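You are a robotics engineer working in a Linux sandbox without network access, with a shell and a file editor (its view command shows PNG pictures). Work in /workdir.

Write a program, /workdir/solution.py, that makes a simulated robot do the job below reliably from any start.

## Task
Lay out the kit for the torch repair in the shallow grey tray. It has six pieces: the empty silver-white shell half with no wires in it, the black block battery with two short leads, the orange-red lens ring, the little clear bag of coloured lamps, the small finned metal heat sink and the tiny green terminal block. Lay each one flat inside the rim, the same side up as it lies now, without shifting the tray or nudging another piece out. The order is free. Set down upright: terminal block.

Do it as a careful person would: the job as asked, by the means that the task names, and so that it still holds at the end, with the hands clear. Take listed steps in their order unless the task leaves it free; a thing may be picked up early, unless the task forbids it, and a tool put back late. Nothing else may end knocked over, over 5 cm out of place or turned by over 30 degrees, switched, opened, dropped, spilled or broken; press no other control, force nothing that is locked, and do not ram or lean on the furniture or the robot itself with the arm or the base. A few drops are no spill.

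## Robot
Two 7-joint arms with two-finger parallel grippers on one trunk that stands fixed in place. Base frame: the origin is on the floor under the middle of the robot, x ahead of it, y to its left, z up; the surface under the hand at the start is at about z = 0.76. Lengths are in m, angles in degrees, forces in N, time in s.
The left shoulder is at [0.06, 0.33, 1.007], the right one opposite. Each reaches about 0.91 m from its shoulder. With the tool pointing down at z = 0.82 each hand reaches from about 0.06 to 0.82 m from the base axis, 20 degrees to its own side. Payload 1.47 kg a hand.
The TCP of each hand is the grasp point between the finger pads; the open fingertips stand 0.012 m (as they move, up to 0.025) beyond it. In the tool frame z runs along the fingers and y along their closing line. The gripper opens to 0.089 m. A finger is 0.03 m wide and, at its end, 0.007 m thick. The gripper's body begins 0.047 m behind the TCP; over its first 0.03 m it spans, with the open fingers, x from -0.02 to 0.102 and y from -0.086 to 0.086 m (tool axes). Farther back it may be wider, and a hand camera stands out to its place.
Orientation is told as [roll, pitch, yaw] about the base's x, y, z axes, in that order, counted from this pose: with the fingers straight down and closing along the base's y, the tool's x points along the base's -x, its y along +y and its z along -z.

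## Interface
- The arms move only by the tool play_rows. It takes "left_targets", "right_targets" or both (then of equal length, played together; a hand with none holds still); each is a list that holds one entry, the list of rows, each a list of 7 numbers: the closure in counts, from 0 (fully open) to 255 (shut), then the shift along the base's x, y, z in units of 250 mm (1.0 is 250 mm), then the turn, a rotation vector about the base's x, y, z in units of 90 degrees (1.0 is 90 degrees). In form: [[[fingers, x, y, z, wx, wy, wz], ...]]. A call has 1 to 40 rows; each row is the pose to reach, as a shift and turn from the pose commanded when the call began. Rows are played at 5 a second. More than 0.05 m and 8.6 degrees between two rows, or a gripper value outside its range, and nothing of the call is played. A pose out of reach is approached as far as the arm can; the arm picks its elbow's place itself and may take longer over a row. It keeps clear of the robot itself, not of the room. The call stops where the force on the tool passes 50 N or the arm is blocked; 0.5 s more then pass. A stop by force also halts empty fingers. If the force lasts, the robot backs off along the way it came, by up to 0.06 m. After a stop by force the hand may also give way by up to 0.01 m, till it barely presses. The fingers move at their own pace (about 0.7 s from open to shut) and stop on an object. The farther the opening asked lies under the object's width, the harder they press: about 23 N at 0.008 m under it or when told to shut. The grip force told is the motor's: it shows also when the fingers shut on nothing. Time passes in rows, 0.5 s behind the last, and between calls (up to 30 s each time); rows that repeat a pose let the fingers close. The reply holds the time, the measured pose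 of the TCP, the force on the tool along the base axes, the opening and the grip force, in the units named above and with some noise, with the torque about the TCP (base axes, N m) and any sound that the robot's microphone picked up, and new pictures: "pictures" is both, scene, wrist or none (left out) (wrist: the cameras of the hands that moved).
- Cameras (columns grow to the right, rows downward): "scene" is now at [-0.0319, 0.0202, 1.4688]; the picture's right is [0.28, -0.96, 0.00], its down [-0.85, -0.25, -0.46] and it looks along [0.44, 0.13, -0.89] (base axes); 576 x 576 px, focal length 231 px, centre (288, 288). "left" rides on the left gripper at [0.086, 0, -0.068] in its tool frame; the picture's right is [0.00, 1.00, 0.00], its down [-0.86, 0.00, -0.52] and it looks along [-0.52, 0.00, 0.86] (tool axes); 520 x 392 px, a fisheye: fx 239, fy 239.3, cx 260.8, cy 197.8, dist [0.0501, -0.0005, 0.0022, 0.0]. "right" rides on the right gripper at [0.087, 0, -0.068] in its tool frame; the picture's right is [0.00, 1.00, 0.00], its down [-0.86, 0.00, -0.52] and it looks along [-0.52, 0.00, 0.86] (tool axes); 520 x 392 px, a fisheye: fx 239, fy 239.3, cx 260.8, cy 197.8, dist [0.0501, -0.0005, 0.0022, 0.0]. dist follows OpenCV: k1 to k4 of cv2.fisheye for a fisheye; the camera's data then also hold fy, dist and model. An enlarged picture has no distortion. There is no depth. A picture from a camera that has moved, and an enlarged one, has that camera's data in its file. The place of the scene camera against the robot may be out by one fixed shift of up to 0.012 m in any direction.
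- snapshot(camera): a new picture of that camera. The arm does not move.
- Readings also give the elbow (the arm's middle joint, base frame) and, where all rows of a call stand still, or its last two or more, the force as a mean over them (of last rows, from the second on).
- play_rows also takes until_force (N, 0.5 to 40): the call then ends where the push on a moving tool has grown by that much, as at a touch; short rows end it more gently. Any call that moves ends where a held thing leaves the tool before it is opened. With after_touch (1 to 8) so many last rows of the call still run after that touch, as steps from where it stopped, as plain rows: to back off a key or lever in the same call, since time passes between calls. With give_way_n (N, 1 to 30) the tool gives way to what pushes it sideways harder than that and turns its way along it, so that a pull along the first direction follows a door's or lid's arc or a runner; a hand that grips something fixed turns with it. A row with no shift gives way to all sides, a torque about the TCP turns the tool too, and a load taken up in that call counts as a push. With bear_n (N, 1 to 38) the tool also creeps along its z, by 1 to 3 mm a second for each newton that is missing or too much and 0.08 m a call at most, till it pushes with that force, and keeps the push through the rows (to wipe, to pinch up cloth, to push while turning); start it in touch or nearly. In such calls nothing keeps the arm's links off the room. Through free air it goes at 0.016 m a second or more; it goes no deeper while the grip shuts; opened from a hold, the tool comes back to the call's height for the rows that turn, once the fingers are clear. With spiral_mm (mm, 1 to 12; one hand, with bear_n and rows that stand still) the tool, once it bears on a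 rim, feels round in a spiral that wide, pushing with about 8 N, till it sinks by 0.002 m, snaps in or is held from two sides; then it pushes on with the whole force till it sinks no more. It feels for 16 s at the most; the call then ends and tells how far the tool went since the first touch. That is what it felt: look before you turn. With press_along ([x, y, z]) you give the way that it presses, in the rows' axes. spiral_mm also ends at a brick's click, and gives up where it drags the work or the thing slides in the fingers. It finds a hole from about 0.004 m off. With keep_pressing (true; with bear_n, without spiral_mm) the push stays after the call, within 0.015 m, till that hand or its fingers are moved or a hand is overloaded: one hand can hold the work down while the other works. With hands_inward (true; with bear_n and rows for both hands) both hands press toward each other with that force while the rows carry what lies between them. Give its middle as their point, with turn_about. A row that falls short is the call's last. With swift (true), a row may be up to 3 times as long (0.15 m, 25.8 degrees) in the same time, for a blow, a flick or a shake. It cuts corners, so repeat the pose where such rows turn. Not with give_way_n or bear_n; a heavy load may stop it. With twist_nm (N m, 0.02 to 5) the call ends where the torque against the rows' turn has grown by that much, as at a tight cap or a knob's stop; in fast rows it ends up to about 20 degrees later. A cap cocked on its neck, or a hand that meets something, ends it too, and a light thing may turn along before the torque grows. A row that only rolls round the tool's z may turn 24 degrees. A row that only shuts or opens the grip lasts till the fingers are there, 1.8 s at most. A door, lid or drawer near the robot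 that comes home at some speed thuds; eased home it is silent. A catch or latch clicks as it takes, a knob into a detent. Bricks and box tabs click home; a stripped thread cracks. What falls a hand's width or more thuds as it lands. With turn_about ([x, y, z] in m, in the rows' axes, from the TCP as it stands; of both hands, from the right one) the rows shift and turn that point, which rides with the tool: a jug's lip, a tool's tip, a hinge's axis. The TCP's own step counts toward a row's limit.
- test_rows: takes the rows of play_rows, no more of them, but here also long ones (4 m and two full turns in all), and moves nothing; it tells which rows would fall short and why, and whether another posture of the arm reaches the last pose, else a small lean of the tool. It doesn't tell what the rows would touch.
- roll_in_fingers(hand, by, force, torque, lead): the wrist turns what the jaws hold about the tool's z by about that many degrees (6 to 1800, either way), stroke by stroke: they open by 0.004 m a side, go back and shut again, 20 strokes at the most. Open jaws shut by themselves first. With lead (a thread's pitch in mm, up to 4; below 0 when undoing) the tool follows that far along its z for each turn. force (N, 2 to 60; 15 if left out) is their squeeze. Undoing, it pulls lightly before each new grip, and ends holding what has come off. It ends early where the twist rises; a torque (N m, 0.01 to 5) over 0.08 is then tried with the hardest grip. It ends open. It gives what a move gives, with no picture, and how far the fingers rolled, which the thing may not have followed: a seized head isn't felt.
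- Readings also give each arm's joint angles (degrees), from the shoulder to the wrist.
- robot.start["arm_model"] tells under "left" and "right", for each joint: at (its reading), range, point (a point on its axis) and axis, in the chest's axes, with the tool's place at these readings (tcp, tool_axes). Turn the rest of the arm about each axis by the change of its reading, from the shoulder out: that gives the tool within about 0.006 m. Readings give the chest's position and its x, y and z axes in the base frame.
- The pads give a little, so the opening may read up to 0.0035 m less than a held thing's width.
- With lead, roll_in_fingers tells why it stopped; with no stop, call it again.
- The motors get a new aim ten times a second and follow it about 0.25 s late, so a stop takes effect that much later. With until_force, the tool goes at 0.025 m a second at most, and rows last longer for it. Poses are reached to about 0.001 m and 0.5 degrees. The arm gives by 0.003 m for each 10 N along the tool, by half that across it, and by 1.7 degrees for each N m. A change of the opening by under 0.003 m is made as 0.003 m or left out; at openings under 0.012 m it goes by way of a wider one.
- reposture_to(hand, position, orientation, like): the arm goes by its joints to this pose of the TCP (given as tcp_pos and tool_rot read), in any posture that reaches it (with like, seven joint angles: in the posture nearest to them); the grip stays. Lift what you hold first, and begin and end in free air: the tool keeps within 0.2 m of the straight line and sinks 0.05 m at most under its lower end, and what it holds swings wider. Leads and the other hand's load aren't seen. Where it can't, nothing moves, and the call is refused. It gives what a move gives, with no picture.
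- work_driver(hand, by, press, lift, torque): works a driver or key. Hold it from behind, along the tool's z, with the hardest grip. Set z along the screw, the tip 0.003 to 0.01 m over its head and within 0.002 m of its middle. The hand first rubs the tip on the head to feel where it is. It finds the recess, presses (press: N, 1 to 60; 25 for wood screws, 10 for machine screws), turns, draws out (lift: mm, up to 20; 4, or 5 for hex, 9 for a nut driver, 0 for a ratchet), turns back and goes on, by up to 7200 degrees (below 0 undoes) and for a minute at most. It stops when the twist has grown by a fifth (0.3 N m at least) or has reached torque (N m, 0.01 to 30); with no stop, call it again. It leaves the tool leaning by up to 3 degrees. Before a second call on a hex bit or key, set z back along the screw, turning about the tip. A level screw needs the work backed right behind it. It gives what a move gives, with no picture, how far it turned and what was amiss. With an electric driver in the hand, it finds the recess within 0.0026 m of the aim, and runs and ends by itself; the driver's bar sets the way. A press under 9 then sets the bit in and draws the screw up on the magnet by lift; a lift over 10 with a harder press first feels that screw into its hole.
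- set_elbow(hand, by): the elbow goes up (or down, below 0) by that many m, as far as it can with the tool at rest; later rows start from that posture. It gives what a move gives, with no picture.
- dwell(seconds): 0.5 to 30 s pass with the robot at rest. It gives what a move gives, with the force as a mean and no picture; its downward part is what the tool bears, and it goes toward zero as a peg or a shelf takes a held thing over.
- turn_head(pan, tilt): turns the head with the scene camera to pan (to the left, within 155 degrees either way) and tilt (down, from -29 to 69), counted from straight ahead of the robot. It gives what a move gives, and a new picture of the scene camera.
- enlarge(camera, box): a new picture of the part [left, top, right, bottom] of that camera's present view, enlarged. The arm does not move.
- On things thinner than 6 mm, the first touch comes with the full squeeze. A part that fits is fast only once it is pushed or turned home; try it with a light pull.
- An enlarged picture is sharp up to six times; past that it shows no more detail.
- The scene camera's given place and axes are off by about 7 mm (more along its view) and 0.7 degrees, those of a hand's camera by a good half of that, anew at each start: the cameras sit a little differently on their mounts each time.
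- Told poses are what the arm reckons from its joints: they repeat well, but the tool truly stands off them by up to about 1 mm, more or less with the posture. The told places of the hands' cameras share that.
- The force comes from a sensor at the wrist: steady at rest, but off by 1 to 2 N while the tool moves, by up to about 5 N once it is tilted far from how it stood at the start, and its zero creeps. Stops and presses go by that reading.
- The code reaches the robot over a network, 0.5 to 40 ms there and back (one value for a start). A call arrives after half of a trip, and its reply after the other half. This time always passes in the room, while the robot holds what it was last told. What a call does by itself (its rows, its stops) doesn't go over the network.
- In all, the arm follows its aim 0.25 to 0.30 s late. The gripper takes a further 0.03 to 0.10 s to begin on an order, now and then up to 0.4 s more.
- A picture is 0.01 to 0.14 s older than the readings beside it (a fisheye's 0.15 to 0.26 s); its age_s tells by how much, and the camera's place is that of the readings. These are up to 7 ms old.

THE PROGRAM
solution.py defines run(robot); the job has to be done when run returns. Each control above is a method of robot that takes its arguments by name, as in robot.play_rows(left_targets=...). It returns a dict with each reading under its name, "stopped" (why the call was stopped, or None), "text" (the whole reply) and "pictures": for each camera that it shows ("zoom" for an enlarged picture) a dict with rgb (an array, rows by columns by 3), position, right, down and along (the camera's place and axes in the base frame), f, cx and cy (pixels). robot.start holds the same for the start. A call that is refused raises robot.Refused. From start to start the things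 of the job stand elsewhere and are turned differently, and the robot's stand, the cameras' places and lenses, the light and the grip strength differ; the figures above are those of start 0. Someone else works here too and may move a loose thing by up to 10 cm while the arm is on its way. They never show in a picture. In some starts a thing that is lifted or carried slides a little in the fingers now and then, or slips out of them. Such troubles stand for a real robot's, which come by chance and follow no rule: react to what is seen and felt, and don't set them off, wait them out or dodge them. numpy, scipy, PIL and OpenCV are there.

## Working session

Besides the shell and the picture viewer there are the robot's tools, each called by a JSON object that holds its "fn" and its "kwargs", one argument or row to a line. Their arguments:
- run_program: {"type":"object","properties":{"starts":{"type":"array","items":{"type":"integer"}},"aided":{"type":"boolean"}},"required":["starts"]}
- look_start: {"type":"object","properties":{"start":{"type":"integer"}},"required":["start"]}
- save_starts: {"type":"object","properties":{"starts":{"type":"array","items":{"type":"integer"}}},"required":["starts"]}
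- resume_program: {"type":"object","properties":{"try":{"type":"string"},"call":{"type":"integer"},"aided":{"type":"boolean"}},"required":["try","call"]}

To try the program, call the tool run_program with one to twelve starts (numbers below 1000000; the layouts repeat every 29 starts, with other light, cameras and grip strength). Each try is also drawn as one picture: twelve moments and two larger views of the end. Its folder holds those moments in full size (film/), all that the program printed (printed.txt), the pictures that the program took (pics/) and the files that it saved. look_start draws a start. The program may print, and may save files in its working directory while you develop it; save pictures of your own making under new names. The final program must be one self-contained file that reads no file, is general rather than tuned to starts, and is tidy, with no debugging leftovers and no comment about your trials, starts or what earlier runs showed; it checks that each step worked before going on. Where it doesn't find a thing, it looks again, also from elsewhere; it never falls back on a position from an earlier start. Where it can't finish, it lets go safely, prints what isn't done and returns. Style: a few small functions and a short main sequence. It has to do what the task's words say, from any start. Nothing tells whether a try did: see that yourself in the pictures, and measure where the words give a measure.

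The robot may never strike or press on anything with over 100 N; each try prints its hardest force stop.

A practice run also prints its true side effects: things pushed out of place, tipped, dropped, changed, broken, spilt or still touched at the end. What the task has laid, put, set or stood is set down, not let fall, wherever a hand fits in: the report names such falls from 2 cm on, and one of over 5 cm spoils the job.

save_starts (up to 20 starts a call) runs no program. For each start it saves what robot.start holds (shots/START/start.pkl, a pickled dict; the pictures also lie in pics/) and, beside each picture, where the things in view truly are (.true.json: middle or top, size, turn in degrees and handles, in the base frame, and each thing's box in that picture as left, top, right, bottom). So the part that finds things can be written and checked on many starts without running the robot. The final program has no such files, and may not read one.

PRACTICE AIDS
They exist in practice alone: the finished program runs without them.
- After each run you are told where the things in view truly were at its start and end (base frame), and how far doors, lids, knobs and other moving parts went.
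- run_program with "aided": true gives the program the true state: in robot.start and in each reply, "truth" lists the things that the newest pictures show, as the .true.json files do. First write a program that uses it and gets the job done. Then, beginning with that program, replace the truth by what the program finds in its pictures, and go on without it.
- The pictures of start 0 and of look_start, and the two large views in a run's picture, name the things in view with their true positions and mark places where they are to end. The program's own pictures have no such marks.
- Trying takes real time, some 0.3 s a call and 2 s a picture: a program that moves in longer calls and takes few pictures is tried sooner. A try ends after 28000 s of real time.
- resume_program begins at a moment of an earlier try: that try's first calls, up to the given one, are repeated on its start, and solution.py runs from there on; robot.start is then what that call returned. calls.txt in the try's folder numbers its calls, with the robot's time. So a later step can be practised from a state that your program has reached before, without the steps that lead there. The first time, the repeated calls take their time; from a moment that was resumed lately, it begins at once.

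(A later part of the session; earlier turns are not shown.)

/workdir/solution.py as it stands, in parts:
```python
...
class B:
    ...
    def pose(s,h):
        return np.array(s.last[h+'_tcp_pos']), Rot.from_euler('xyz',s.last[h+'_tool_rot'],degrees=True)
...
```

View /workdir/v/a.png

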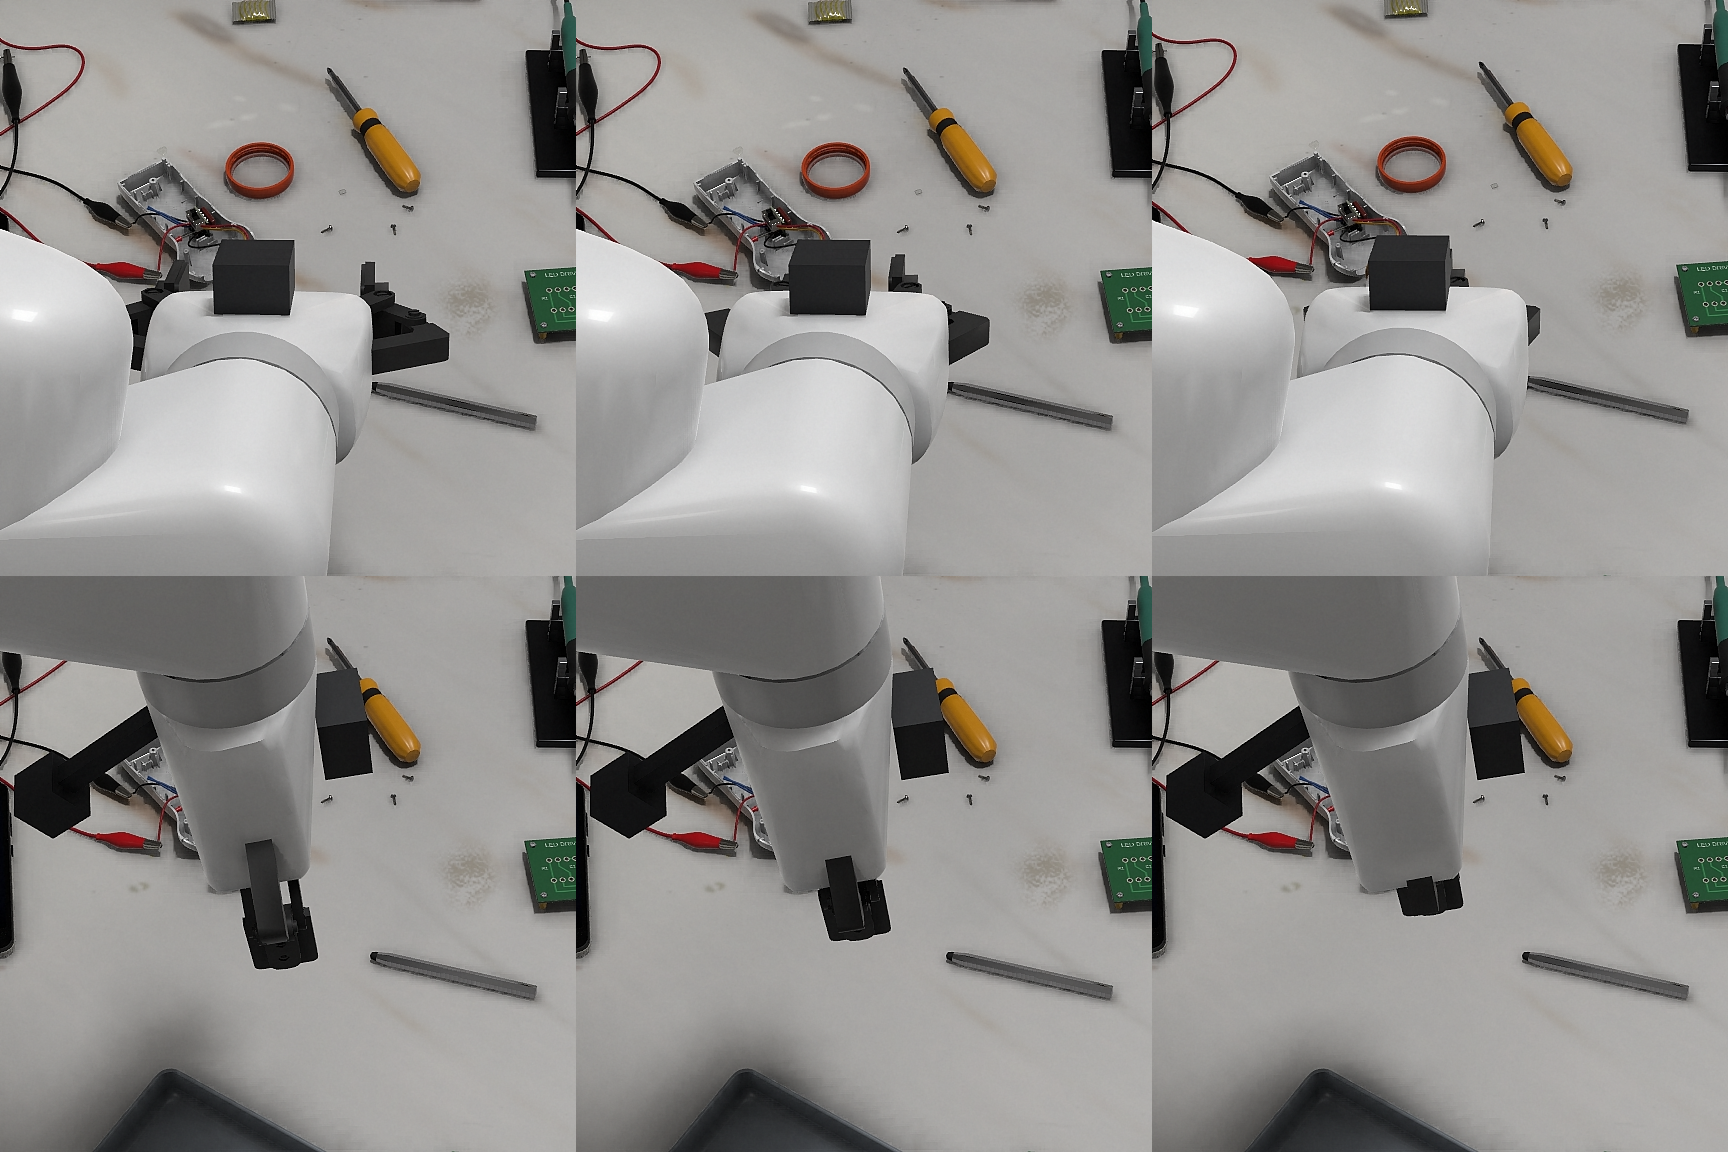

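View /workdir/v/b.png

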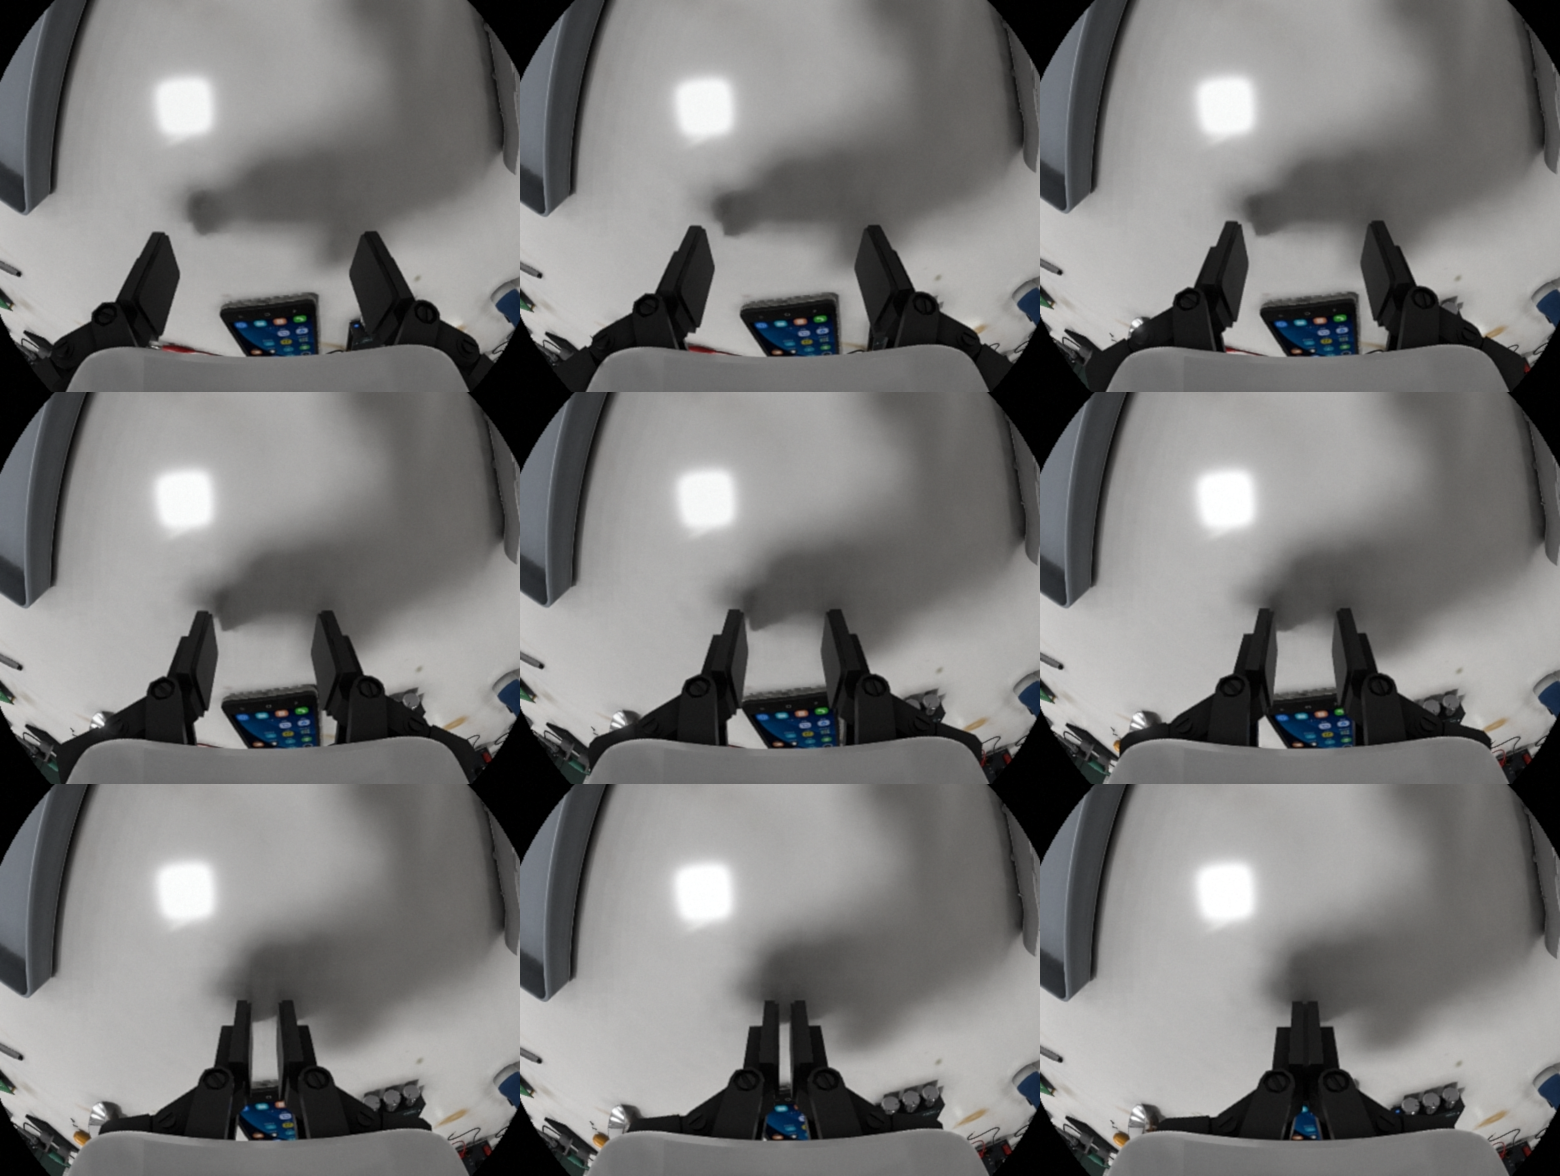

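```bash
cd /workdir; cat > dv.py <<'E'
import numpy as np, cv2, json, glob, pickle
def load(f):
    c=json.load(open(f[:-4]+'.json')); c={k:(np.array(v) if isinstance(v,list) else v) for k,v in c.items()}
    c['rgb']=cv2.imread(f)[...,::-1].copy(); return c
def proj(c,p):
    d=np.asarray(p)-c['position']; x,y,z=d@c['right'],d@c['down'],d@c['along']
    if c.get('model')=='fisheye':
        r=np.hypot(x,y)+1e-12; t=np.arctan2(r,z); k=c['dist']; td=t*(1+k[0]*t**2+k[1]*t**4+k[2]*t**6)
        return c['cx']+c['f']*td*x/r, c['cy']+c['fy']*td*y/r
    return c['cx']+c['f']*x/z, c['cy']+c['f']*y/z
def ortho(c,ctr,yaw,z,half,res,grid=False):
    n=int(round(half/res)); a=np.arange(-n,n+1)*res
    U,V=np.meshgrid(a,-a); cs,sn=np.cos(np.radians(yaw)),np.sin(np.radians(yaw))
    P=np.stack([ctr[0]+U*cs-V*sn,ctr[1]+U*sn+V*cs,np.full_like(U,z)],-1)
    u,v=proj(c,P)
    im=cv2.remap(c['rgb'],(u-.5).astype('f4'),(v-.5).astype('f4'),cv2.INTER_LINEAR)
    if grid:
        for k in np.arange(-0.2,0.2,0.01):
            for l in np.arange(-0.2,0.2,0.01):
                cv2.circle(im,(int(round(n+k/res)),int(round(n+l/res))),2 if abs(k)<1e-6 or abs(l)<1e-6 else 1,(0,255,255),-1)
    return im
def save(f,im): cv2.imwrite(f,np.ascontiguousarray(im[...,::-1]))
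def tile(ims,n):
    h=max(i.shape[0] for i in ims); w=max(i.shape[1] for i in ims)
    ims=[np.pad(i if i.ndim==3 else np.dstack([i]*3),((0,h-i.shape[0]+2),(0,w-i.shape[1]+2),(0,0))) for i in ims]
    ims+=[ims[0]*0]*(-len(ims)%n)
    return np.vstack([np.hstack(ims[i:i+n]) for i in range(0,len(ims),n)])
E
python3 -c "
from dv import *
d='runs/005_start0/pics/'
T={t['name']:t for t in json.load(open('shots/0/pics/000_scene.true.json'))['things']}
names=['upper torch shell','torch battery','lens ring','small parts bag','used heat sink','terminal block']
ims=[]
for n,f,h in zip(names,['010','016','023','029','035','041'],[.07,.04,.04,.04,.02,.02]):
    t=T[n]; c=load(d+f+'_zoom.png')
    ims.append(ortho(c,t['centre'],t['yaw'],t['foot_top_z'][1] if 'bag' not in n else .765,h,h/300,True))
save('v/a.png',tile(ims,3))
ims=[]
for s in range(12):
  for h in ['left','right']:
    ims.append(load(f'shots/{s}/pics/000_{h}.png')['rgb'][200:330,100:420])
save('v/b.png',tile(ims,6))
"
```

```text
(no output)
```

View /workdir/v/a.png

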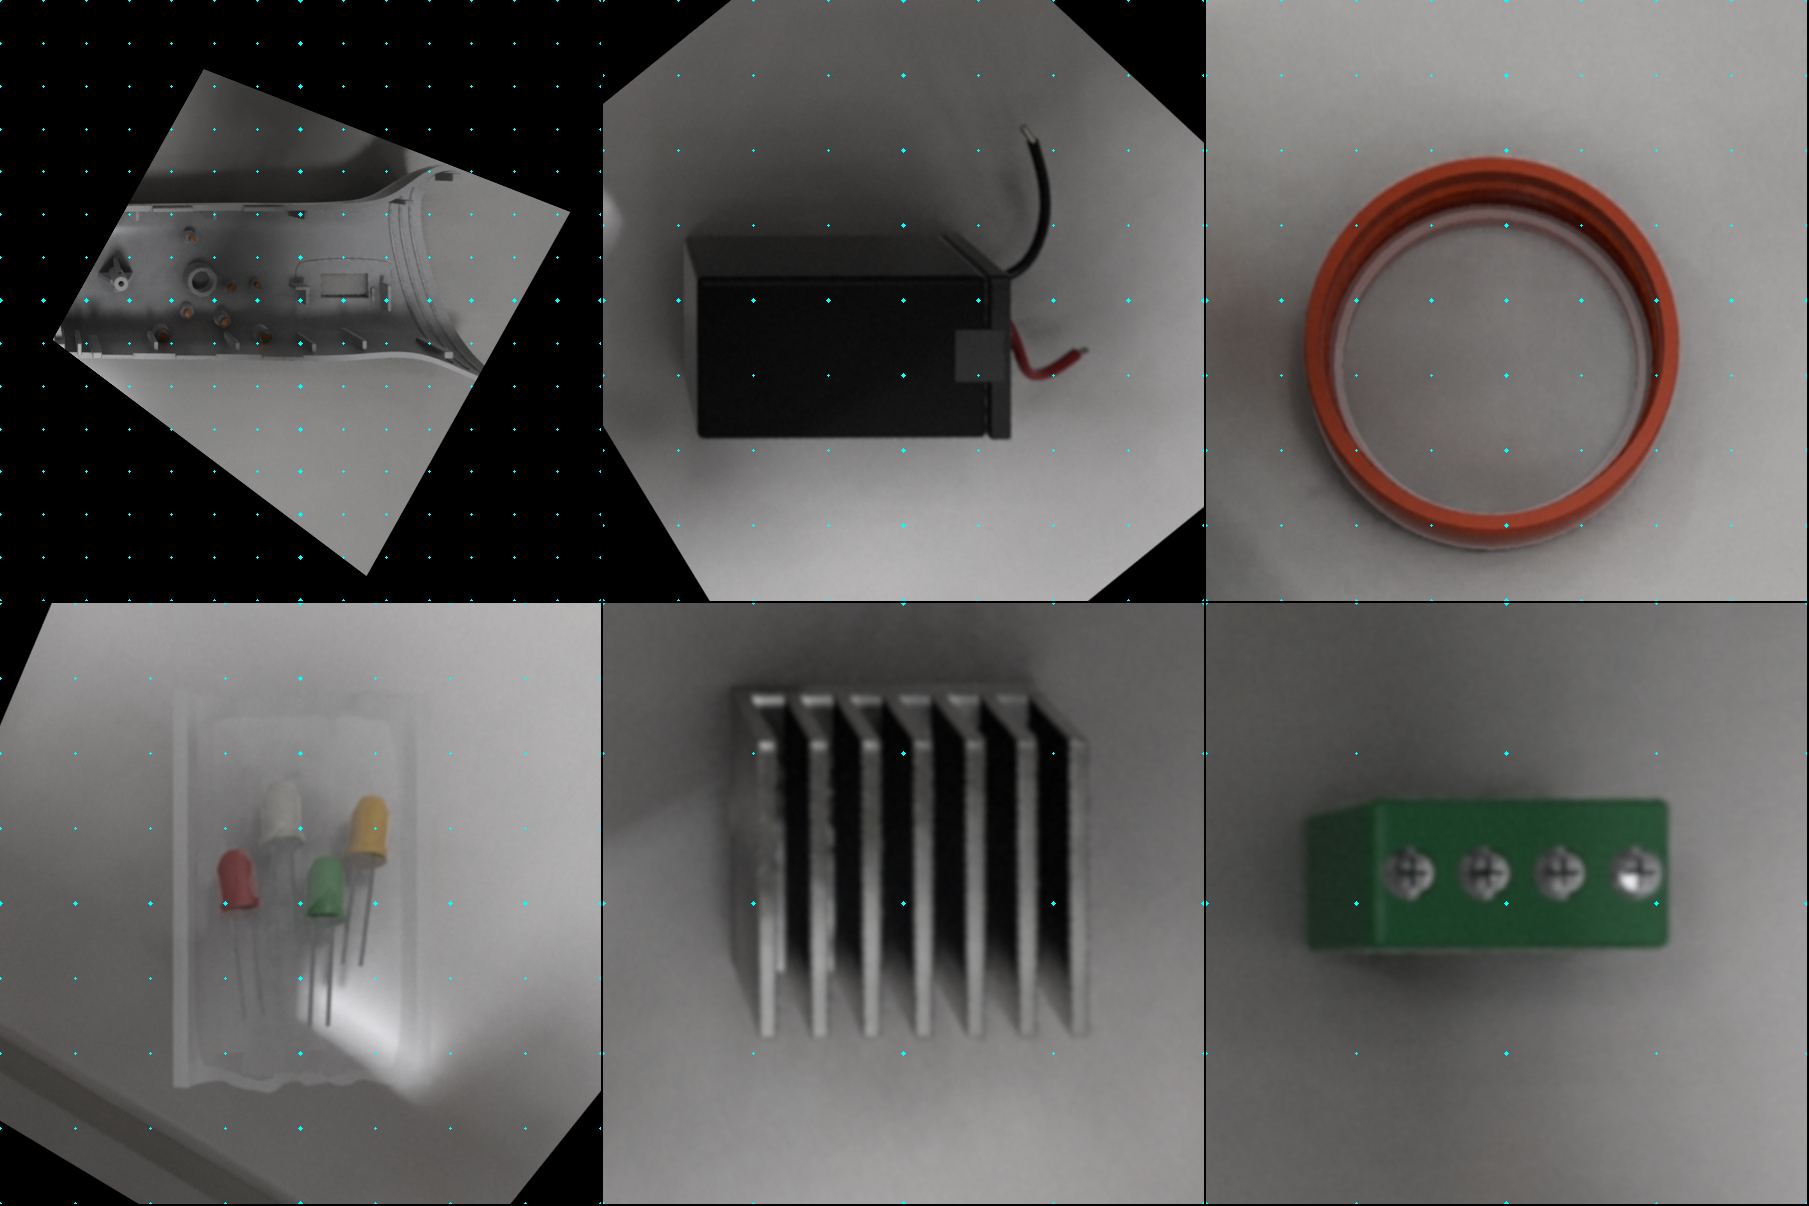

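View /workdir/v/b.png

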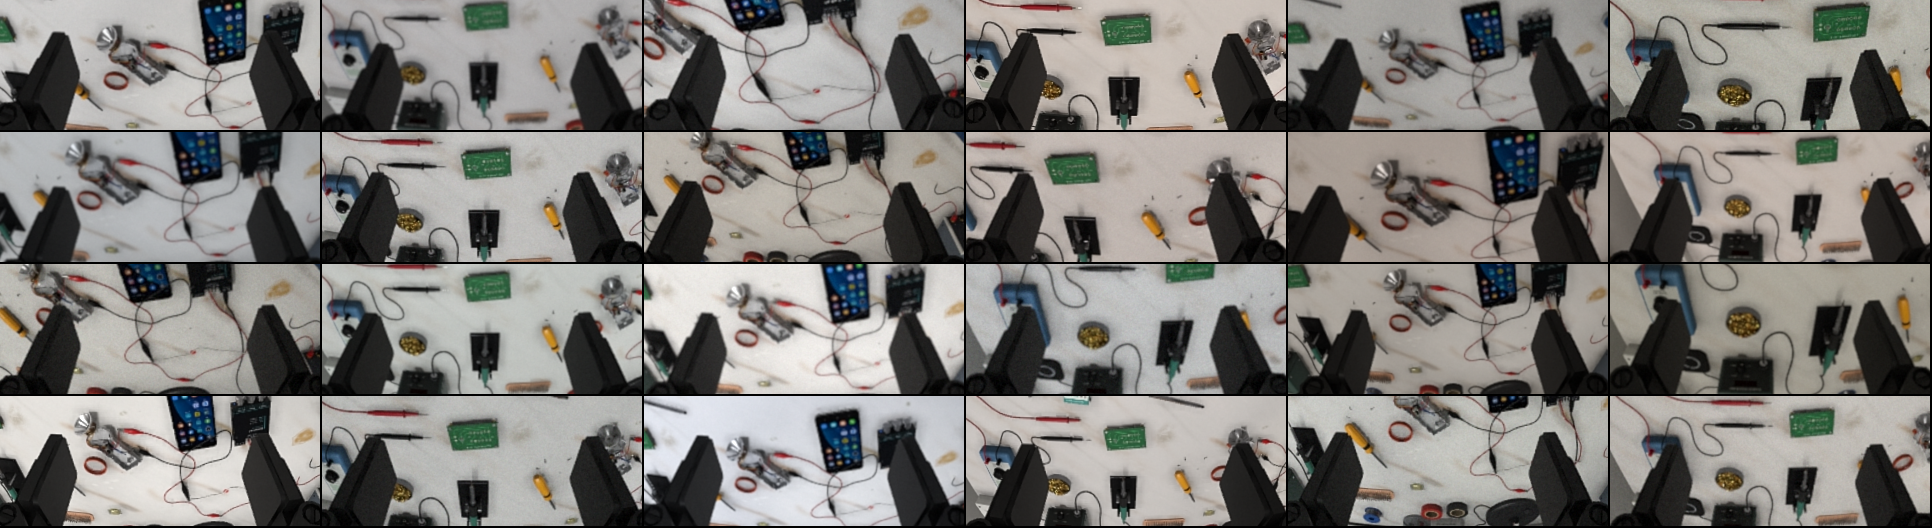

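```bash
cd /workdir; python3 -c "
from dv import *
from scipy.spatial.transform import Rotation as Rot
ims=[]
for s in range(12):
  d=pickle.load(open(f'shots/{s}/start.pkl','rb'))
  for h in ['left','right']:
    c=d['pictures'][h]; R=Rot.from_euler('xyz',d[h+'_tool_rot'],degrees=True).as_matrix()@np.diag([-1.,1,-1]); p=np.array(d[h+'_tcp_pos'])
    print(s,h,np.round(R.T@(c['position']-p),4),np.round(R.T@c['along'],3),np.round(R.T@c['right'],3),c['cx'],c['cy'],c['f'],c['fy'],c['dist'])
    im=cv2.resize(c['rgb'],None,fx=2,fy=2)
    for y in (-.0444,.0444,-.0514,.0514):
      for x in (.015,-.015):
        u,v=proj(c,p+R@[x,y,.0125]); cv2.circle(im,(int(2*u),int(2*v)),2,(255,255,0),-1)
    ims.append(im[420:600,220:820])
save('v/b.png',tile(ims,3))
"
```

```text
0 left [ 0.0871 -0.0003 -0.0673] [-0.516  0.001  0.856] [-0.     1.    -0.001] 260.8 197.8 239.0 239.3 [ 0.0501 -0.0005  0.0022  0.    ]
0 right [ 0.0864 -0.0005 -0.0685] [-0.516  0.     0.856] [ 0.  1. -0.] 260.8 197.8 239.0 239.3 [ 0.0501 -0.0005  0.0022  0.    ]
1 left [ 0.086  -0.     -0.0672] [-0.517  0.     0.856] [ 0.  1. -0.] 260.8 197.8 239.0 239.3 [ 0.0501 -0.0005  0.0022  0.    ]
1 right [ 0.0856 -0.0001 -0.0683] [-0.517  0.     0.856] [0.002 1.    0.   ] 260.8 197.8 239.0 239.3 [ 0.0501 -0.0005  0.0022  0.    ]
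2 left [ 0.0869 -0.0005 -0.0672] [-0.518 -0.     0.856] [-0.  1. -0.] 260.8 197.8 239.0 239.3 [ 0.0501 -0.0005  0.0022  0.    ]
2 right [ 0.0863 -0.0005 -0.0682] [-0.518 -0.001  0.856] [-0.002  1.    -0.   ] 260.8 197.8 239.0 239.3 [ 0.0501 -0.0005  0.0022  0.    ]
3 left [ 0.0867  0.0005 -0.0672] [-0.517 -0.001  0.856] [-0.     1.     0.001] 260.8 197.8 239.0 239.3 [ 0.0501 -0.0005  0.0022  0.    ]
3 right [ 0.0871  0.0005 -0.068 ] [-0.517 -0.002  0.856] [-0.001  1.     0.002] 260.8 197.8 239.0 239.3 [ 0.0501 -0.0005  0.0022  0.    ]
4 left [ 0.0861 -0.0002 -0.0673] [-0.518 -0.     0.856] [0.001 1.    0.001] 260.8 197.8 239.0 239.3 [ 0.0501 -0.0005  0.0022  0.    ]
4 right [ 0.0862  0.0003 -0.0683] [-0.518 -0.     0.855] [-0.  1.  0.] 260.8 197.8 239.0 239.3 [ 0.0501 -0.0005  0.0022  0.    ]
5 left [ 0.0862 -0.0004 -0.0672] [-0.516  0.001  0.856] [ 0.     1.    -0.001] 260.8 197.8 239.0 239.3 [ 0.0501 -0.0005  0.0022  0.    ]
5 right [ 0.0859  0.0001 -0.0682] [-0.516  0.002  0.857] [ 0.     1.    -0.002] 260.8 197.8 239.0 239.3 [ 0.0501 -0.0005  0.0022  0.    ]
6 left [ 0.0868  0.0007 -0.0676] [-0.516 -0.001  0.857] [0.    1.    0.001] 260.8 197.8 239.0 239.3 [ 0.0501 -0.0005  0.0022  0.    ]
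6 right [ 0.0876  0.0003 -0.0683] [-0.517 -0.     0.856] [-0.  1.  0.] 260.8 197.8 239.0 239.3 [ 0.0501 -0.0005  0.0022  0.    ]
7 left [ 0.0873 -0.     -0.0673] [-0.516 -0.002  0.857] [-0.002  1.     0.001] 260.8 197.8 239.0 239.3 [ 0.0501 -0.0005  0.0022  0.    ]
7 right [ 0.0868 -0.0006 -0.0681] [-0.516 -0.001  0.856] [-0.001  1.     0.   ] 260.8 197.8 239.0 239.3 [ 0.0501 -0.0005  0.0022  0.    ]
8 left [ 0.0863 -0.0004 -0.0674] [-0.517  0.001  0.856] [-0.001  1.    -0.002] 260.8 197.8 239.0 239.3 [ 0.0501 -0.0005  0.0022  0.    ]
8 right [ 0.086  -0.0003 -0.068 ] [-0.517  0.     0.856] [-0.001  1.    -0.001] 260.8 197.8 239.0 239.3 [ 0.0501 -0.0005  0.0022  0.    ]
9 left [ 0.0863  0.0002 -0.0672] [-0.518  0.001  0.855] [ 0.     1.    -0.001] 260.8 197.8 239.0 239.3 [ 0.0501 -0.0005  0.0022  0.    ]
9 right [ 0.0864  0.0005 -0.0681] [-0.517  0.001  0.856] [ 0.001  1.    -0.001] 260.8 197.8 239.0 239.3 [ 0.0501 -0.0005  0.0022  0.    ]
10 left [ 0.086  -0.0004 -0.0674] [-0.518  0.     0.855] [-0.  1. -0.] 260.8 197.8 239.0 239.3 [ 0.0501 -0.0005  0.0022  0.    ]
10 right [ 0.086   0.0005 -0.0681] [-0.518 -0.001  0.855] [-0.002  1.     0.   ] 260.8 197.8 239.0 239.3 [ 0.0501 -0.0005  0.0022  0.    ]
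11 left [ 0.0868 -0.0009 -0.0669] [-0.518  0.001  0.856] [-0.     1.    -0.001] 260.8 197.8 239.0 239.3 [ 0.0501 -0.0005  0.0022  0.    ]
11 right [ 0.0859 -0.0007 -0.0683] [-0.518 -0.001  0.855] [-0.     1.     0.001] 260.8 197.8 239.0 239.3 [ 0.0501 -0.0005  0.0022  0.    ]
```

View /workdir/v/b.png

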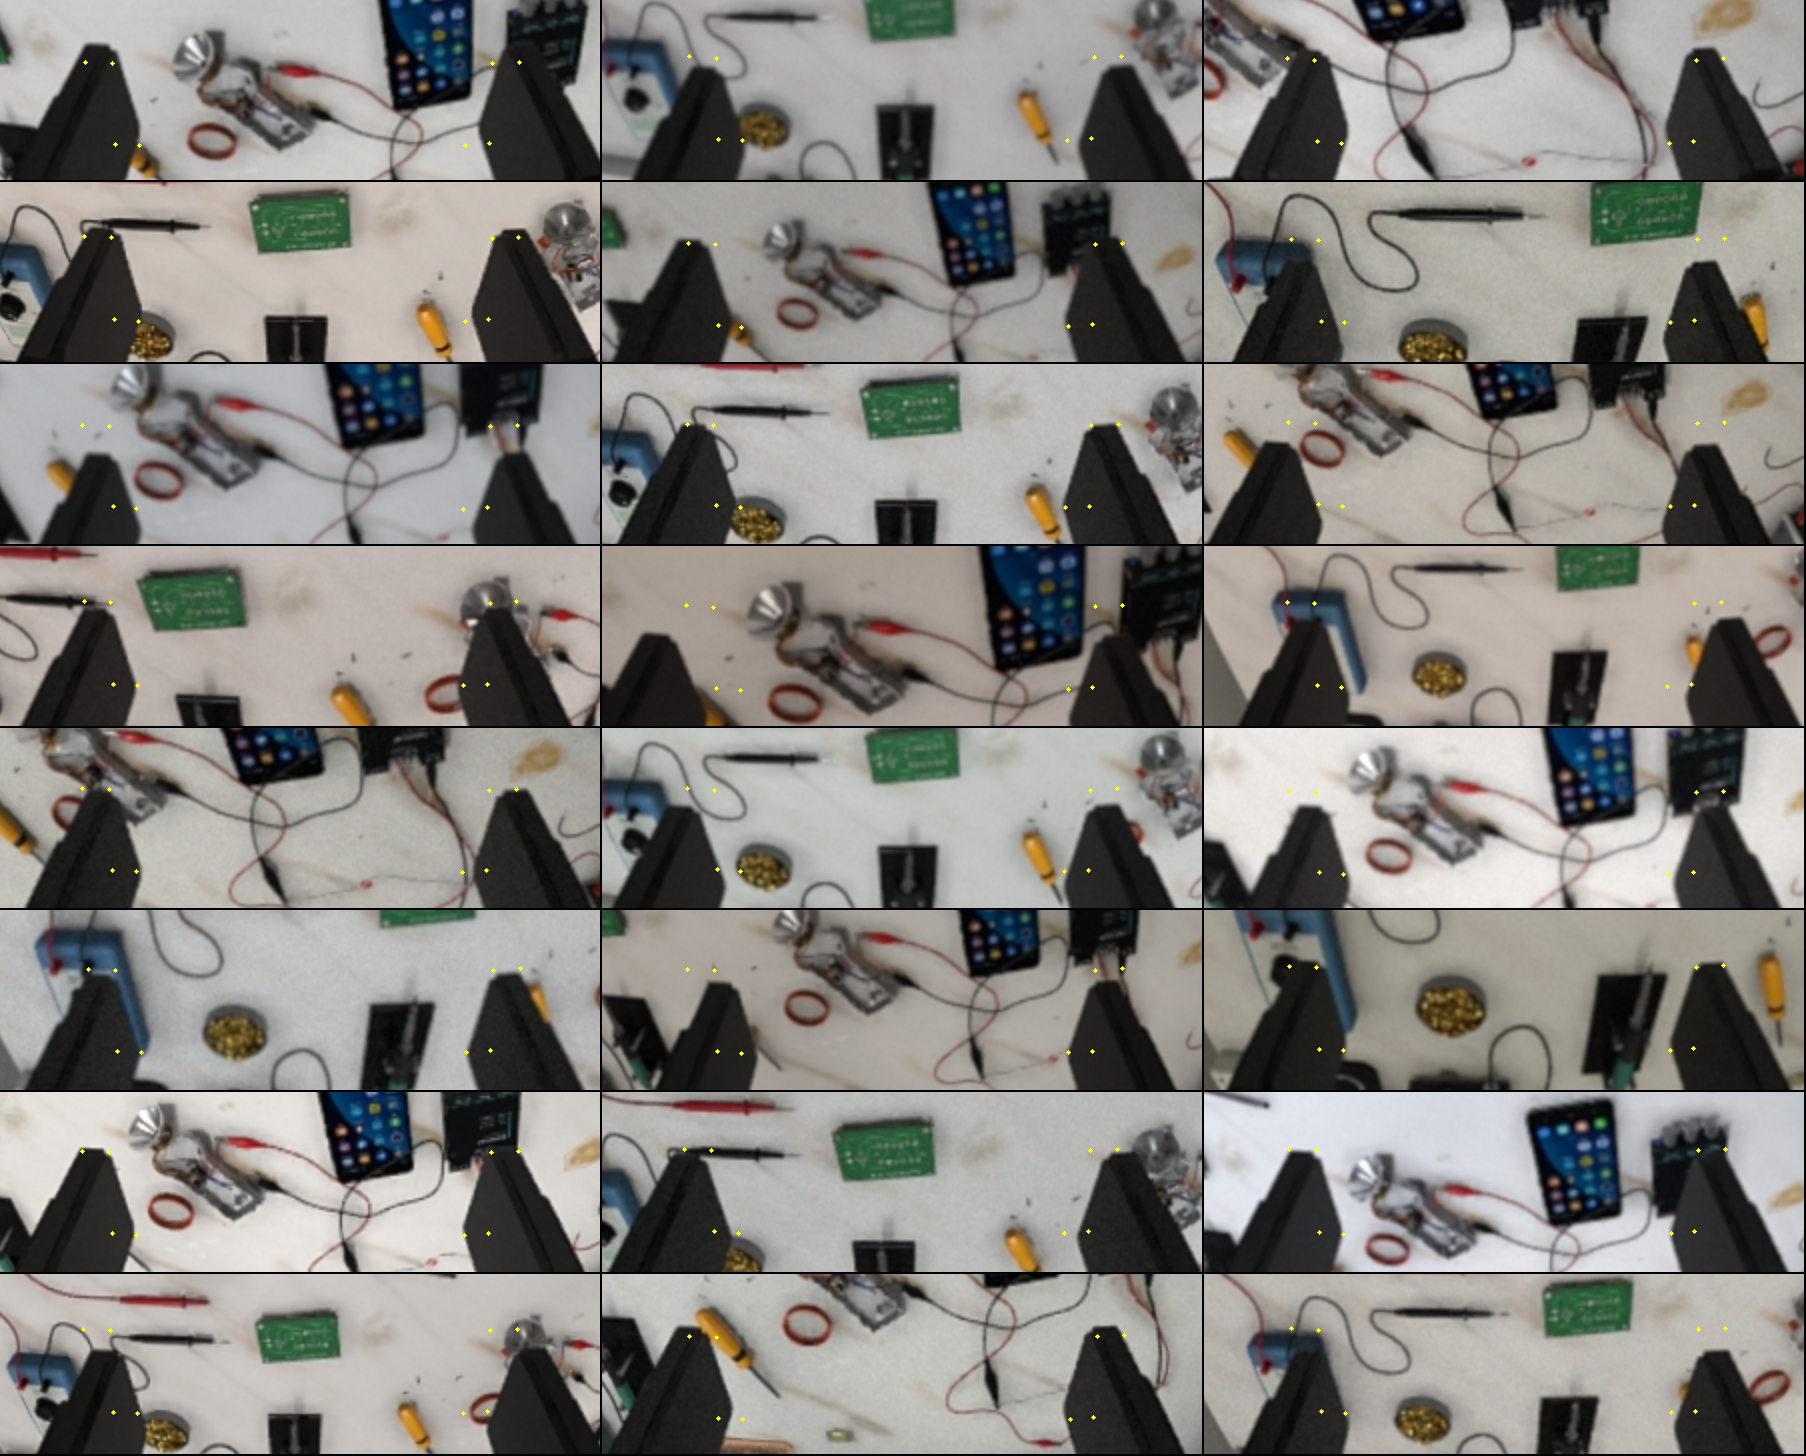

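```bash
cd /workdir; df -h . | tail -1; cat > aided.py <<'E'
import pickle
import numpy as np
from scipy.spatial.transform import Rotation as Rot

TABLE=0.76; FLOOR=0.764; FULL=0.0888
DOWN=Rot.from_matrix(np.diag([-1.,1,-1]))
LOG=[]; TRUTH={}
def note(tag,r):
    for t in r.get('truth',[]):
        if 'centre' in t and 'size' in t: TRUTH[t['name']]=t
    if r.get('pictures'):
        LOG.append(dict(tag=tag,cams=list(r['pictures']),truth=dict(TRUTH),seen=[t['name'] for t in r.get('truth',[])],arms={h:dict(a.state) for h,a in ARMS.items()}))
    return r
ARMS={}
def wrap(a,p=360): return (a+p/2)%p-p/2
def turn(yaw,lean=0): return Rot.from_euler('xyz',[0,lean,yaw],degrees=True)
def rot2(a):
    c,s=np.cos(np.radians(a)),np.sin(np.radians(a)); return np.array([[c,-s],[s,c]])
def tip(w): return 0.0255-0.055+np.sqrt(0.055**2-((w-0.017)/2)**2)
def project(c,p):
    d=np.asarray(p)-c['position']; x,y,z=d@c['right'],d@c['down'],d@c['along']
    if c.get('model')=='fisheye':
        r=np.hypot(x,y)+1e-12; t=np.arctan2(r,z); k=c['dist']; td=t*(1+k[0]*t**2+k[1]*t**4+k[2]*t**6)
        return c['cx']+c['f']*td*x/r, c['cy']+c['fy']*td*y/r
    return c['cx']+c['f']*x/z, c['cy']+c['f']*y/z
class Arm:
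    def __init__(s,robot,side):
        s.robot,s.side=robot,side; s.sign=1 if side=='left' else -1
        s.opening=FULL; s.yaw=0; s.read(robot.start); ARMS[side]=s
    def read(s,r):
        s.state={k[len(s.side)+1:]:v for k,v in r.items() if k.startswith(s.side+'_')}
        s.pos=np.array(s.state['tcp_pos']); e=s.state['tool_rot']
        s.rot=Rot.from_euler('xyz',e,degrees=True); s.yaw+=wrap(e[2]-s.yaw); s.width=s.state['width']
        s.pose=np.array([*s.pos,s.yaw,e[1]]); s.reply=r
    def bearing(s,p): return np.degrees(np.arctan2(p[1]-0.33*s.sign,p[0]-0.06))
    def rows(s,path):
        g=float(np.clip(255*(1-s.opening/FULL),0,255))
        return [[[g,*map(float,(p[:3]-s.pos)/0.25),*map(float,(turn(*p[3:])*s.rot.inv()).as_rotvec(degrees=True)/90)] for p in path]]
    def path(s,poses,step,deg):
        out=[]; a=s.pose
        for b in map(np.array,poses):
            n=int(max(1,np.ceil(np.linalg.norm((b-a)[:3])/step),np.ceil(np.linalg.norm((b-a)[3:])/deg)))
            out+=[a+(b-a)*(i+1)/n for i in range(n)]; a=b
        return out
    def move(s,*poses,opening=None,step=0.04,tag='',**k):
        if opening is not None: s.opening=opening
        path=s.path(poses or [s.pose],step,7.5)
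        for i in range(0,len(path),22):
            kk=dict(k)
            if i+22<len(path): kk.pop('pictures',None)
            r=s.robot.play_rows(**{s.side+'_targets':s.rows(path[i:i+22])},**kk); s.read(r); note(tag,r)
            s.yaw=path[min(i+21,len(path)-1)][3] if not r['stopped'] else s.yaw; s.read(r)
            if r['stopped']: break
        print('   ',s.side,tag,np.round(path[-1],4),'err',np.round(s.pose-path[-1],4),'w',s.width,s.state['grip_force'],s.state['contact_force'],s.state['joint angles'],'el',s.state['elbow'][2],r['time_s'],(r['stopped'] or '')[:150],[l for l in r['text'].split('\n') if 'sound' in l or 'heard' in l])
        return r['stopped']
    def reaches(s,*poses):
        r=s.robot.test_rows(**{s.side+'_targets':s.rows(s.path(poses,1,90))})
        if 'every row is in reach' not in r['text']: print('   test',r['text'])
        return 'every row is in reach' in r['text']
    def park(s):
        s.move([*s.pos[:2],max(s.pos[2],0.93),s.yaw,s.pose[4]],[0.3,0.6*s.sign,1.08,150*s.sign,0],opening=FULL,tag='park',pictures='wrist')
    def look(s,tag,p,half):
        r=note(tag,s.robot.snapshot(camera=s.side)); c=r['pictures'][s.side]
        u,v=project(c,p); u=np.clip(u,half,520-half); v=np.clip(v,half,392-half)
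        note(tag,s.robot.enlarge(camera=s.side,box=[int(u-half),int(v-half),int(u+half),int(v+half)]))
# name: grasp point, closing direction, width, height, slot(u,v), closing direction in the tray
P={'upper torch shell':((-.005,0),90,.036,.023,(-.030,.0345),90),
   'lens ring':((0,0),0,.05,.011,(-.052,-.033),0),
   'small parts bag':((0,0),0,.034,.012,(.060,-.033),0),
   'torch battery':((-.008,-.0095),90,.0215,.02,(.008,-.031),0),
   'used heat sink':((0,0),0,.022,.013,(.062,.048),0),
   'terminal block':((0,0),90,.01,.013,(.062,.014),0)}
def at(xy,z,yaw,lean,w):
    R=turn(yaw,lean)*DOWN; l=np.radians(lean)
    o=R.apply([-0.009*min(1,lean/15),0,tip(w)])
    return np.array([xy[0]-o[0],xy[1]-o[1],z+tip(w)*np.cos(l)+0.015*np.sin(l),yaw,lean])
def tray():
    for t in TRUTH.values():
        if t['name']=='parts tray': return t
def plan(name,arms,tr):
    g,cd,w,h,slot,sd=P[name]; t=TRUTH[name]
    xy=np.array(t['centre'][:2])+rot2(t['yaw'])@g
    to=np.array(tr[:2])+rot2(tr[2])@slot
    opts=[]
    for a in arms:
        b=a.bearing(xy); dist=np.hypot(xy[0]-.06,xy[1]-.33*a.sign)
        if name=='lens ring': ys=[b+180*a.sign]; lean=float(np.clip(np.degrees(np.arcsin(np.clip((dist-0.67)/.28,0,1))),0,35))
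        else: ys=[t['yaw']+cd-90+k*180 for k in range(-3,4)]; lean=0
        for y in ys:
            r1=a.sign*(y-b)
            for y2 in [tr[2]+sd-90+k*180 for k in range(-4,5)]:
                r2=a.sign*(y2-a.bearing(to))
                if 35<r1<325 and 35<r2<325: opts.append((dist*1000+.3*abs(r1-120)+.3*abs(y2-y),a,y,y2,lean))
    for c,a,y,y2,lean in sorted(opts,key=lambda o:o[0]):
        if a.reaches(at(xy,TABLE+.15,y,lean,w),at(xy,TABLE,y,lean,w),at(xy,TABLE+.05,y,lean,w),at(to,TABLE+.05,y2,lean,w),at(to,TABLE,y2,lean,w),at(to,TABLE+.08,y2,lean,w)): return a,xy,y,y2,lean
def show(name):
    t=TRUTH[name]; tr=TRUTH['parts tray']
    print('  TRUTH',name,t['centre'],t['yaw'],t['tilt'],t['foot_top_z'],'in tray',np.round(rot2(-tr['yaw'])@(np.array(t['centre'][:2])-tr['centre'][:2]),4),'tray',tr['centre'],tr['yaw'])
def survey(robot,tag):
    r=note(tag,robot.turn_head(pan=0,tilt=58)); c=r['pictures']['scene']
    for x,ys in ((.33,(-.38,-.13,.13,.38,.6)),(.55,(-.33,-.05,.25,.55)),(.78,(-.2,.15))):
        for y in ys:
            u,v=project(c,[x,y,TABLE]); note(tag,robot.enlarge(camera='scene',box=[int(u-56),int(v-56),int(u+56),int(v+56)]))
def do(robot,name,arms):
    g,cd,w,h,slot,sd=P[name]
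    def trp():
        t=TRUTH['parts tray']; return [*t['centre'][:2],t['yaw']]
    for k in range(4):
        show(name)
        a,xy,y,y2,lean=plan(name,arms,trp())
        for o in arms:
            if o is not a and o.pos[1]*o.sign<.59: o.park()
        a.move([*a.pos[:2],max(a.pos[2],.88),a.yaw,a.pose[4]],at(xy,TABLE+.13,y,lean,w),at(xy,TABLE+.06,y,lean,w),opening=FULL,tag='hover')
        a.look('pre:'+name,[*xy,TABLE+h/2],110 if 'shell' in name else 70)
        t=TRUTH[name]
        if np.linalg.norm(np.array(t['centre'][:2])+rot2(t['yaw'])@g-xy)<.002: break
        print('  MOVED')
    wo=w+.014
    a.move(at(xy,TABLE+h+.008,y,lean,wo),opening=wo,tag='near:'+name,pictures='wrist'); show(name)
    a.move(at(xy,TABLE-.003,y,lean,wo),until_force=3,tag='down',step=.004)
    dz=a.pos[2]-at(xy,TABLE,y,lean,wo)[2]
    a.move(at(xy,TABLE+dz+.001,y,lean,w),tag='back')
    a.move(opening=w-.008,tag='shut:'+name,pictures='wrist'); show(name)
    w=a.width; H=.048 if name=='lens ring' else .036
    tr=trp(); to=np.array(tr[:2])+rot2(tr[2])@slot
    st=a.move(at(xy,TABLE+H,y,lean,w),step=.012,tag='lift:'+name,pictures='wrist'); show(name)
    if not st: st=a.move(at(to,TABLE+H,y2,lean,w),step=.03,tag='carry')
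    if not st:
        a.look('held:'+name,a.pos+[0,0,-.02],110 if 'shell' in name else 70); show(name)
        st=a.move(at(to,FLOOR-.004,y2,lean,w),until_force=3,tag='set',step=.004)
    if st and 'force' not in st:
        print('  LOST',a.reply['text']); a.move(a.pose+[0,0,.04,0,0],opening=FULL,tag='lost',pictures='both'); a.look('lost:'+name,[*a.pos[:2],TABLE],110); show(name); return False
    a.move(opening=w+.009,tag='open')
    a.move(a.pose+[0,0,.035,0,0],step=.012,tag='up')
    a.move(a.pose+[0,0,.04,0,0],opening=FULL,tag='up')
    a.look('post:'+name,[*to,FLOOR+h/2],110 if 'shell' in name else 70); show(name)
    return True
def run(robot):
    arms=[Arm(robot,'left'),Arm(robot,'right')]
    note('start',robot.start)
    try:
        for a in arms: a.park()
        survey(robot,'survey')
        for name in P:
            print(name)
            for k in range(3):
                if do(robot,name,arms): break
        for a in arms:
            if a.pos[1]*a.sign<.59: a.park()
        r=note('end',robot.snapshot(camera='scene')); u,v=project(r['pictures']['scene'],TRUTH['parts tray']['centre'])
        note('end',robot.enlarge(camera='scene',box=[int(u-56),int(v-56),int(u+56),int(v+56)]))
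        for name in P: show(name)
    finally:
        pickle.dump(LOG,open('log.pkl','wb'))
        print('.'*3000)
E
cp aided.py solution.py
```

```text
/dev/vda        252G  1.5G   80G   2% /
```

{"fn": "run_program", "kwargs": {
  "starts": [0],
  "aided": true
}}

```text
start 0: the program ran to its end; ended at 132 s after 133 calls; force stops 0; side effects: none; picture: runs/007_start0/film.png
truly, at the start (base frame, m): lens ring middle [0.73, 0.087, 0.765], turned -90.0 degrees; parts tray top [0.313, 0.11, 0.764], turned 149.0 degrees; upper torch shell middle [0.342, 0.412, 0.771], turned 29.0 degrees; torch battery middle [0.376, -0.217, 0.77], turned 51.0 degrees; small parts bag middle [0.246, -0.231, 0.766], turned -59.0 degrees; used heat sink middle [0.304, -0.044, 0.766], turned 59.0 degrees; terminal block middle [0.376, -0.05, 0.766], turned -5.0 degrees; parts tray middle [0.313, 0.11, 0.772], turned 149.0 degrees; block battery middle [0.505, -0.229, 0.768], turned 82.0 degrees; torch reflector middle [0.611, 0.093, 0.777], turned -58.0 degrees; red clip jaw middle [0.63, 0.171, 0.767], turned to -0.0 degrees (shut 0.0, open 14.0); stylus middle [0.52, -0.051, 0.764], turned 75.0 degrees; phone middle [0.601, 0.286, 0.764], turned -78.0 degrees; volume knob middle [0.558, 0.364, 0.771], turned to 70.0 degrees (shut 0.0, open 270.0); circuit board middle [0.605, -0.145, 0.767], turned -84.0 degrees; bass knob middle [0.554, 0.383, 0.771], turned to -0.0 degrees (shut -135.0, open 135.0)
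truly, at the end (base frame, m): lens ring middle [0.375, 0.111, 0.769], turned -11.0 degrees; parts tray top [0.313, 0.109, 0.764], turned 149.0 degrees; upper torch shell middle [0.327, 0.064, 0.775], turned -30.0 degrees; torch battery middle [0.319, 0.152, 0.774], turned 59.0 degrees; small parts bag middle [0.279, 0.168, 0.77], turned -31.0 degrees; used heat sink middle [0.236, 0.1, 0.77], turned -31.0 degrees; terminal block middle [0.252, 0.128, 0.77], turned 59.0 degrees; torch tail cap middle [0.57, 0.57, 0.844], turned -90.0 degrees; pocket torch switch middle [0.555, 0.57, 0.802], slid to -0.0 (shut 0.0, open 0.006); pocket torch middle [0.57, 0.57, 0.798], turned -90.0 degrees; screw jar lid middle [0.66, -0.77, 0.979], turned -90.0 degrees; screw jar middle [0.66, -0.77, 0.939], turned -90.0 degrees; red probe lead middle [0.557, -0.448, 0.766]; cell tester sliding contact middle [0.59, 0.745, 0.79], slid to 0.0 (shut 0.0, open 0.012); treble knob middle [0.549, 0.402, 0.771], turned to 50.0 degrees (shut -135.0, open 135.0); cell tester middle [0.61, 0.705, 0.776], turned -90.0 degrees
truly, parts that move: red clip jaw turns from 0 (shut) to 14 (open) degrees: -0 at the start, -0 to -0 on the way, -0 at the end; volume knob turns from 0 (shut) to 270 (open) degrees: 70 at the start, 70 to 70 on the way, 70 at the end; bass knob turns from -135 (shut) to 135 (open) degrees: -0 at the start, -0 to -0 on the way, -0 at the end; pocket torch switch slides from 0 (shut) to 6 (open) mm: -0 at the start, -0 to -0 on the way, -0 at the end; cell tester sliding contact slides from 0 (shut) to 12 (open) mm: 0 at the start, 0 to 0 on the way, 0 at the end; treble knob turns from -135 (shut) to 135 (open) degrees: 50 at the start, 50 to 50 on the way, 50 at the end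; large black clip jaw turns from 0 (shut) to 14 (open) degrees: -0 at the start, -0 to -0 on the way, -0 at the end; torch slide switch slides from 0 (shut) to 4 (open) mm: 0 at the start, 0 to 0 on the way, 0 at the end
..................................................................................................................................................................................................................................................................................................................................................................................................................................................................................................................................................................................................................................................................................................................................................................................................................................................................................................................................................................................................................................................................................................................................................................................................................................................................................................................................................................................................................................................................................................................................................................................................................................................................................................................................................................................................................................................................................................................................................................................................................................................................................................................................................................................................................................................................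.................................................................................................................................................................................................................................................................................................................................
```

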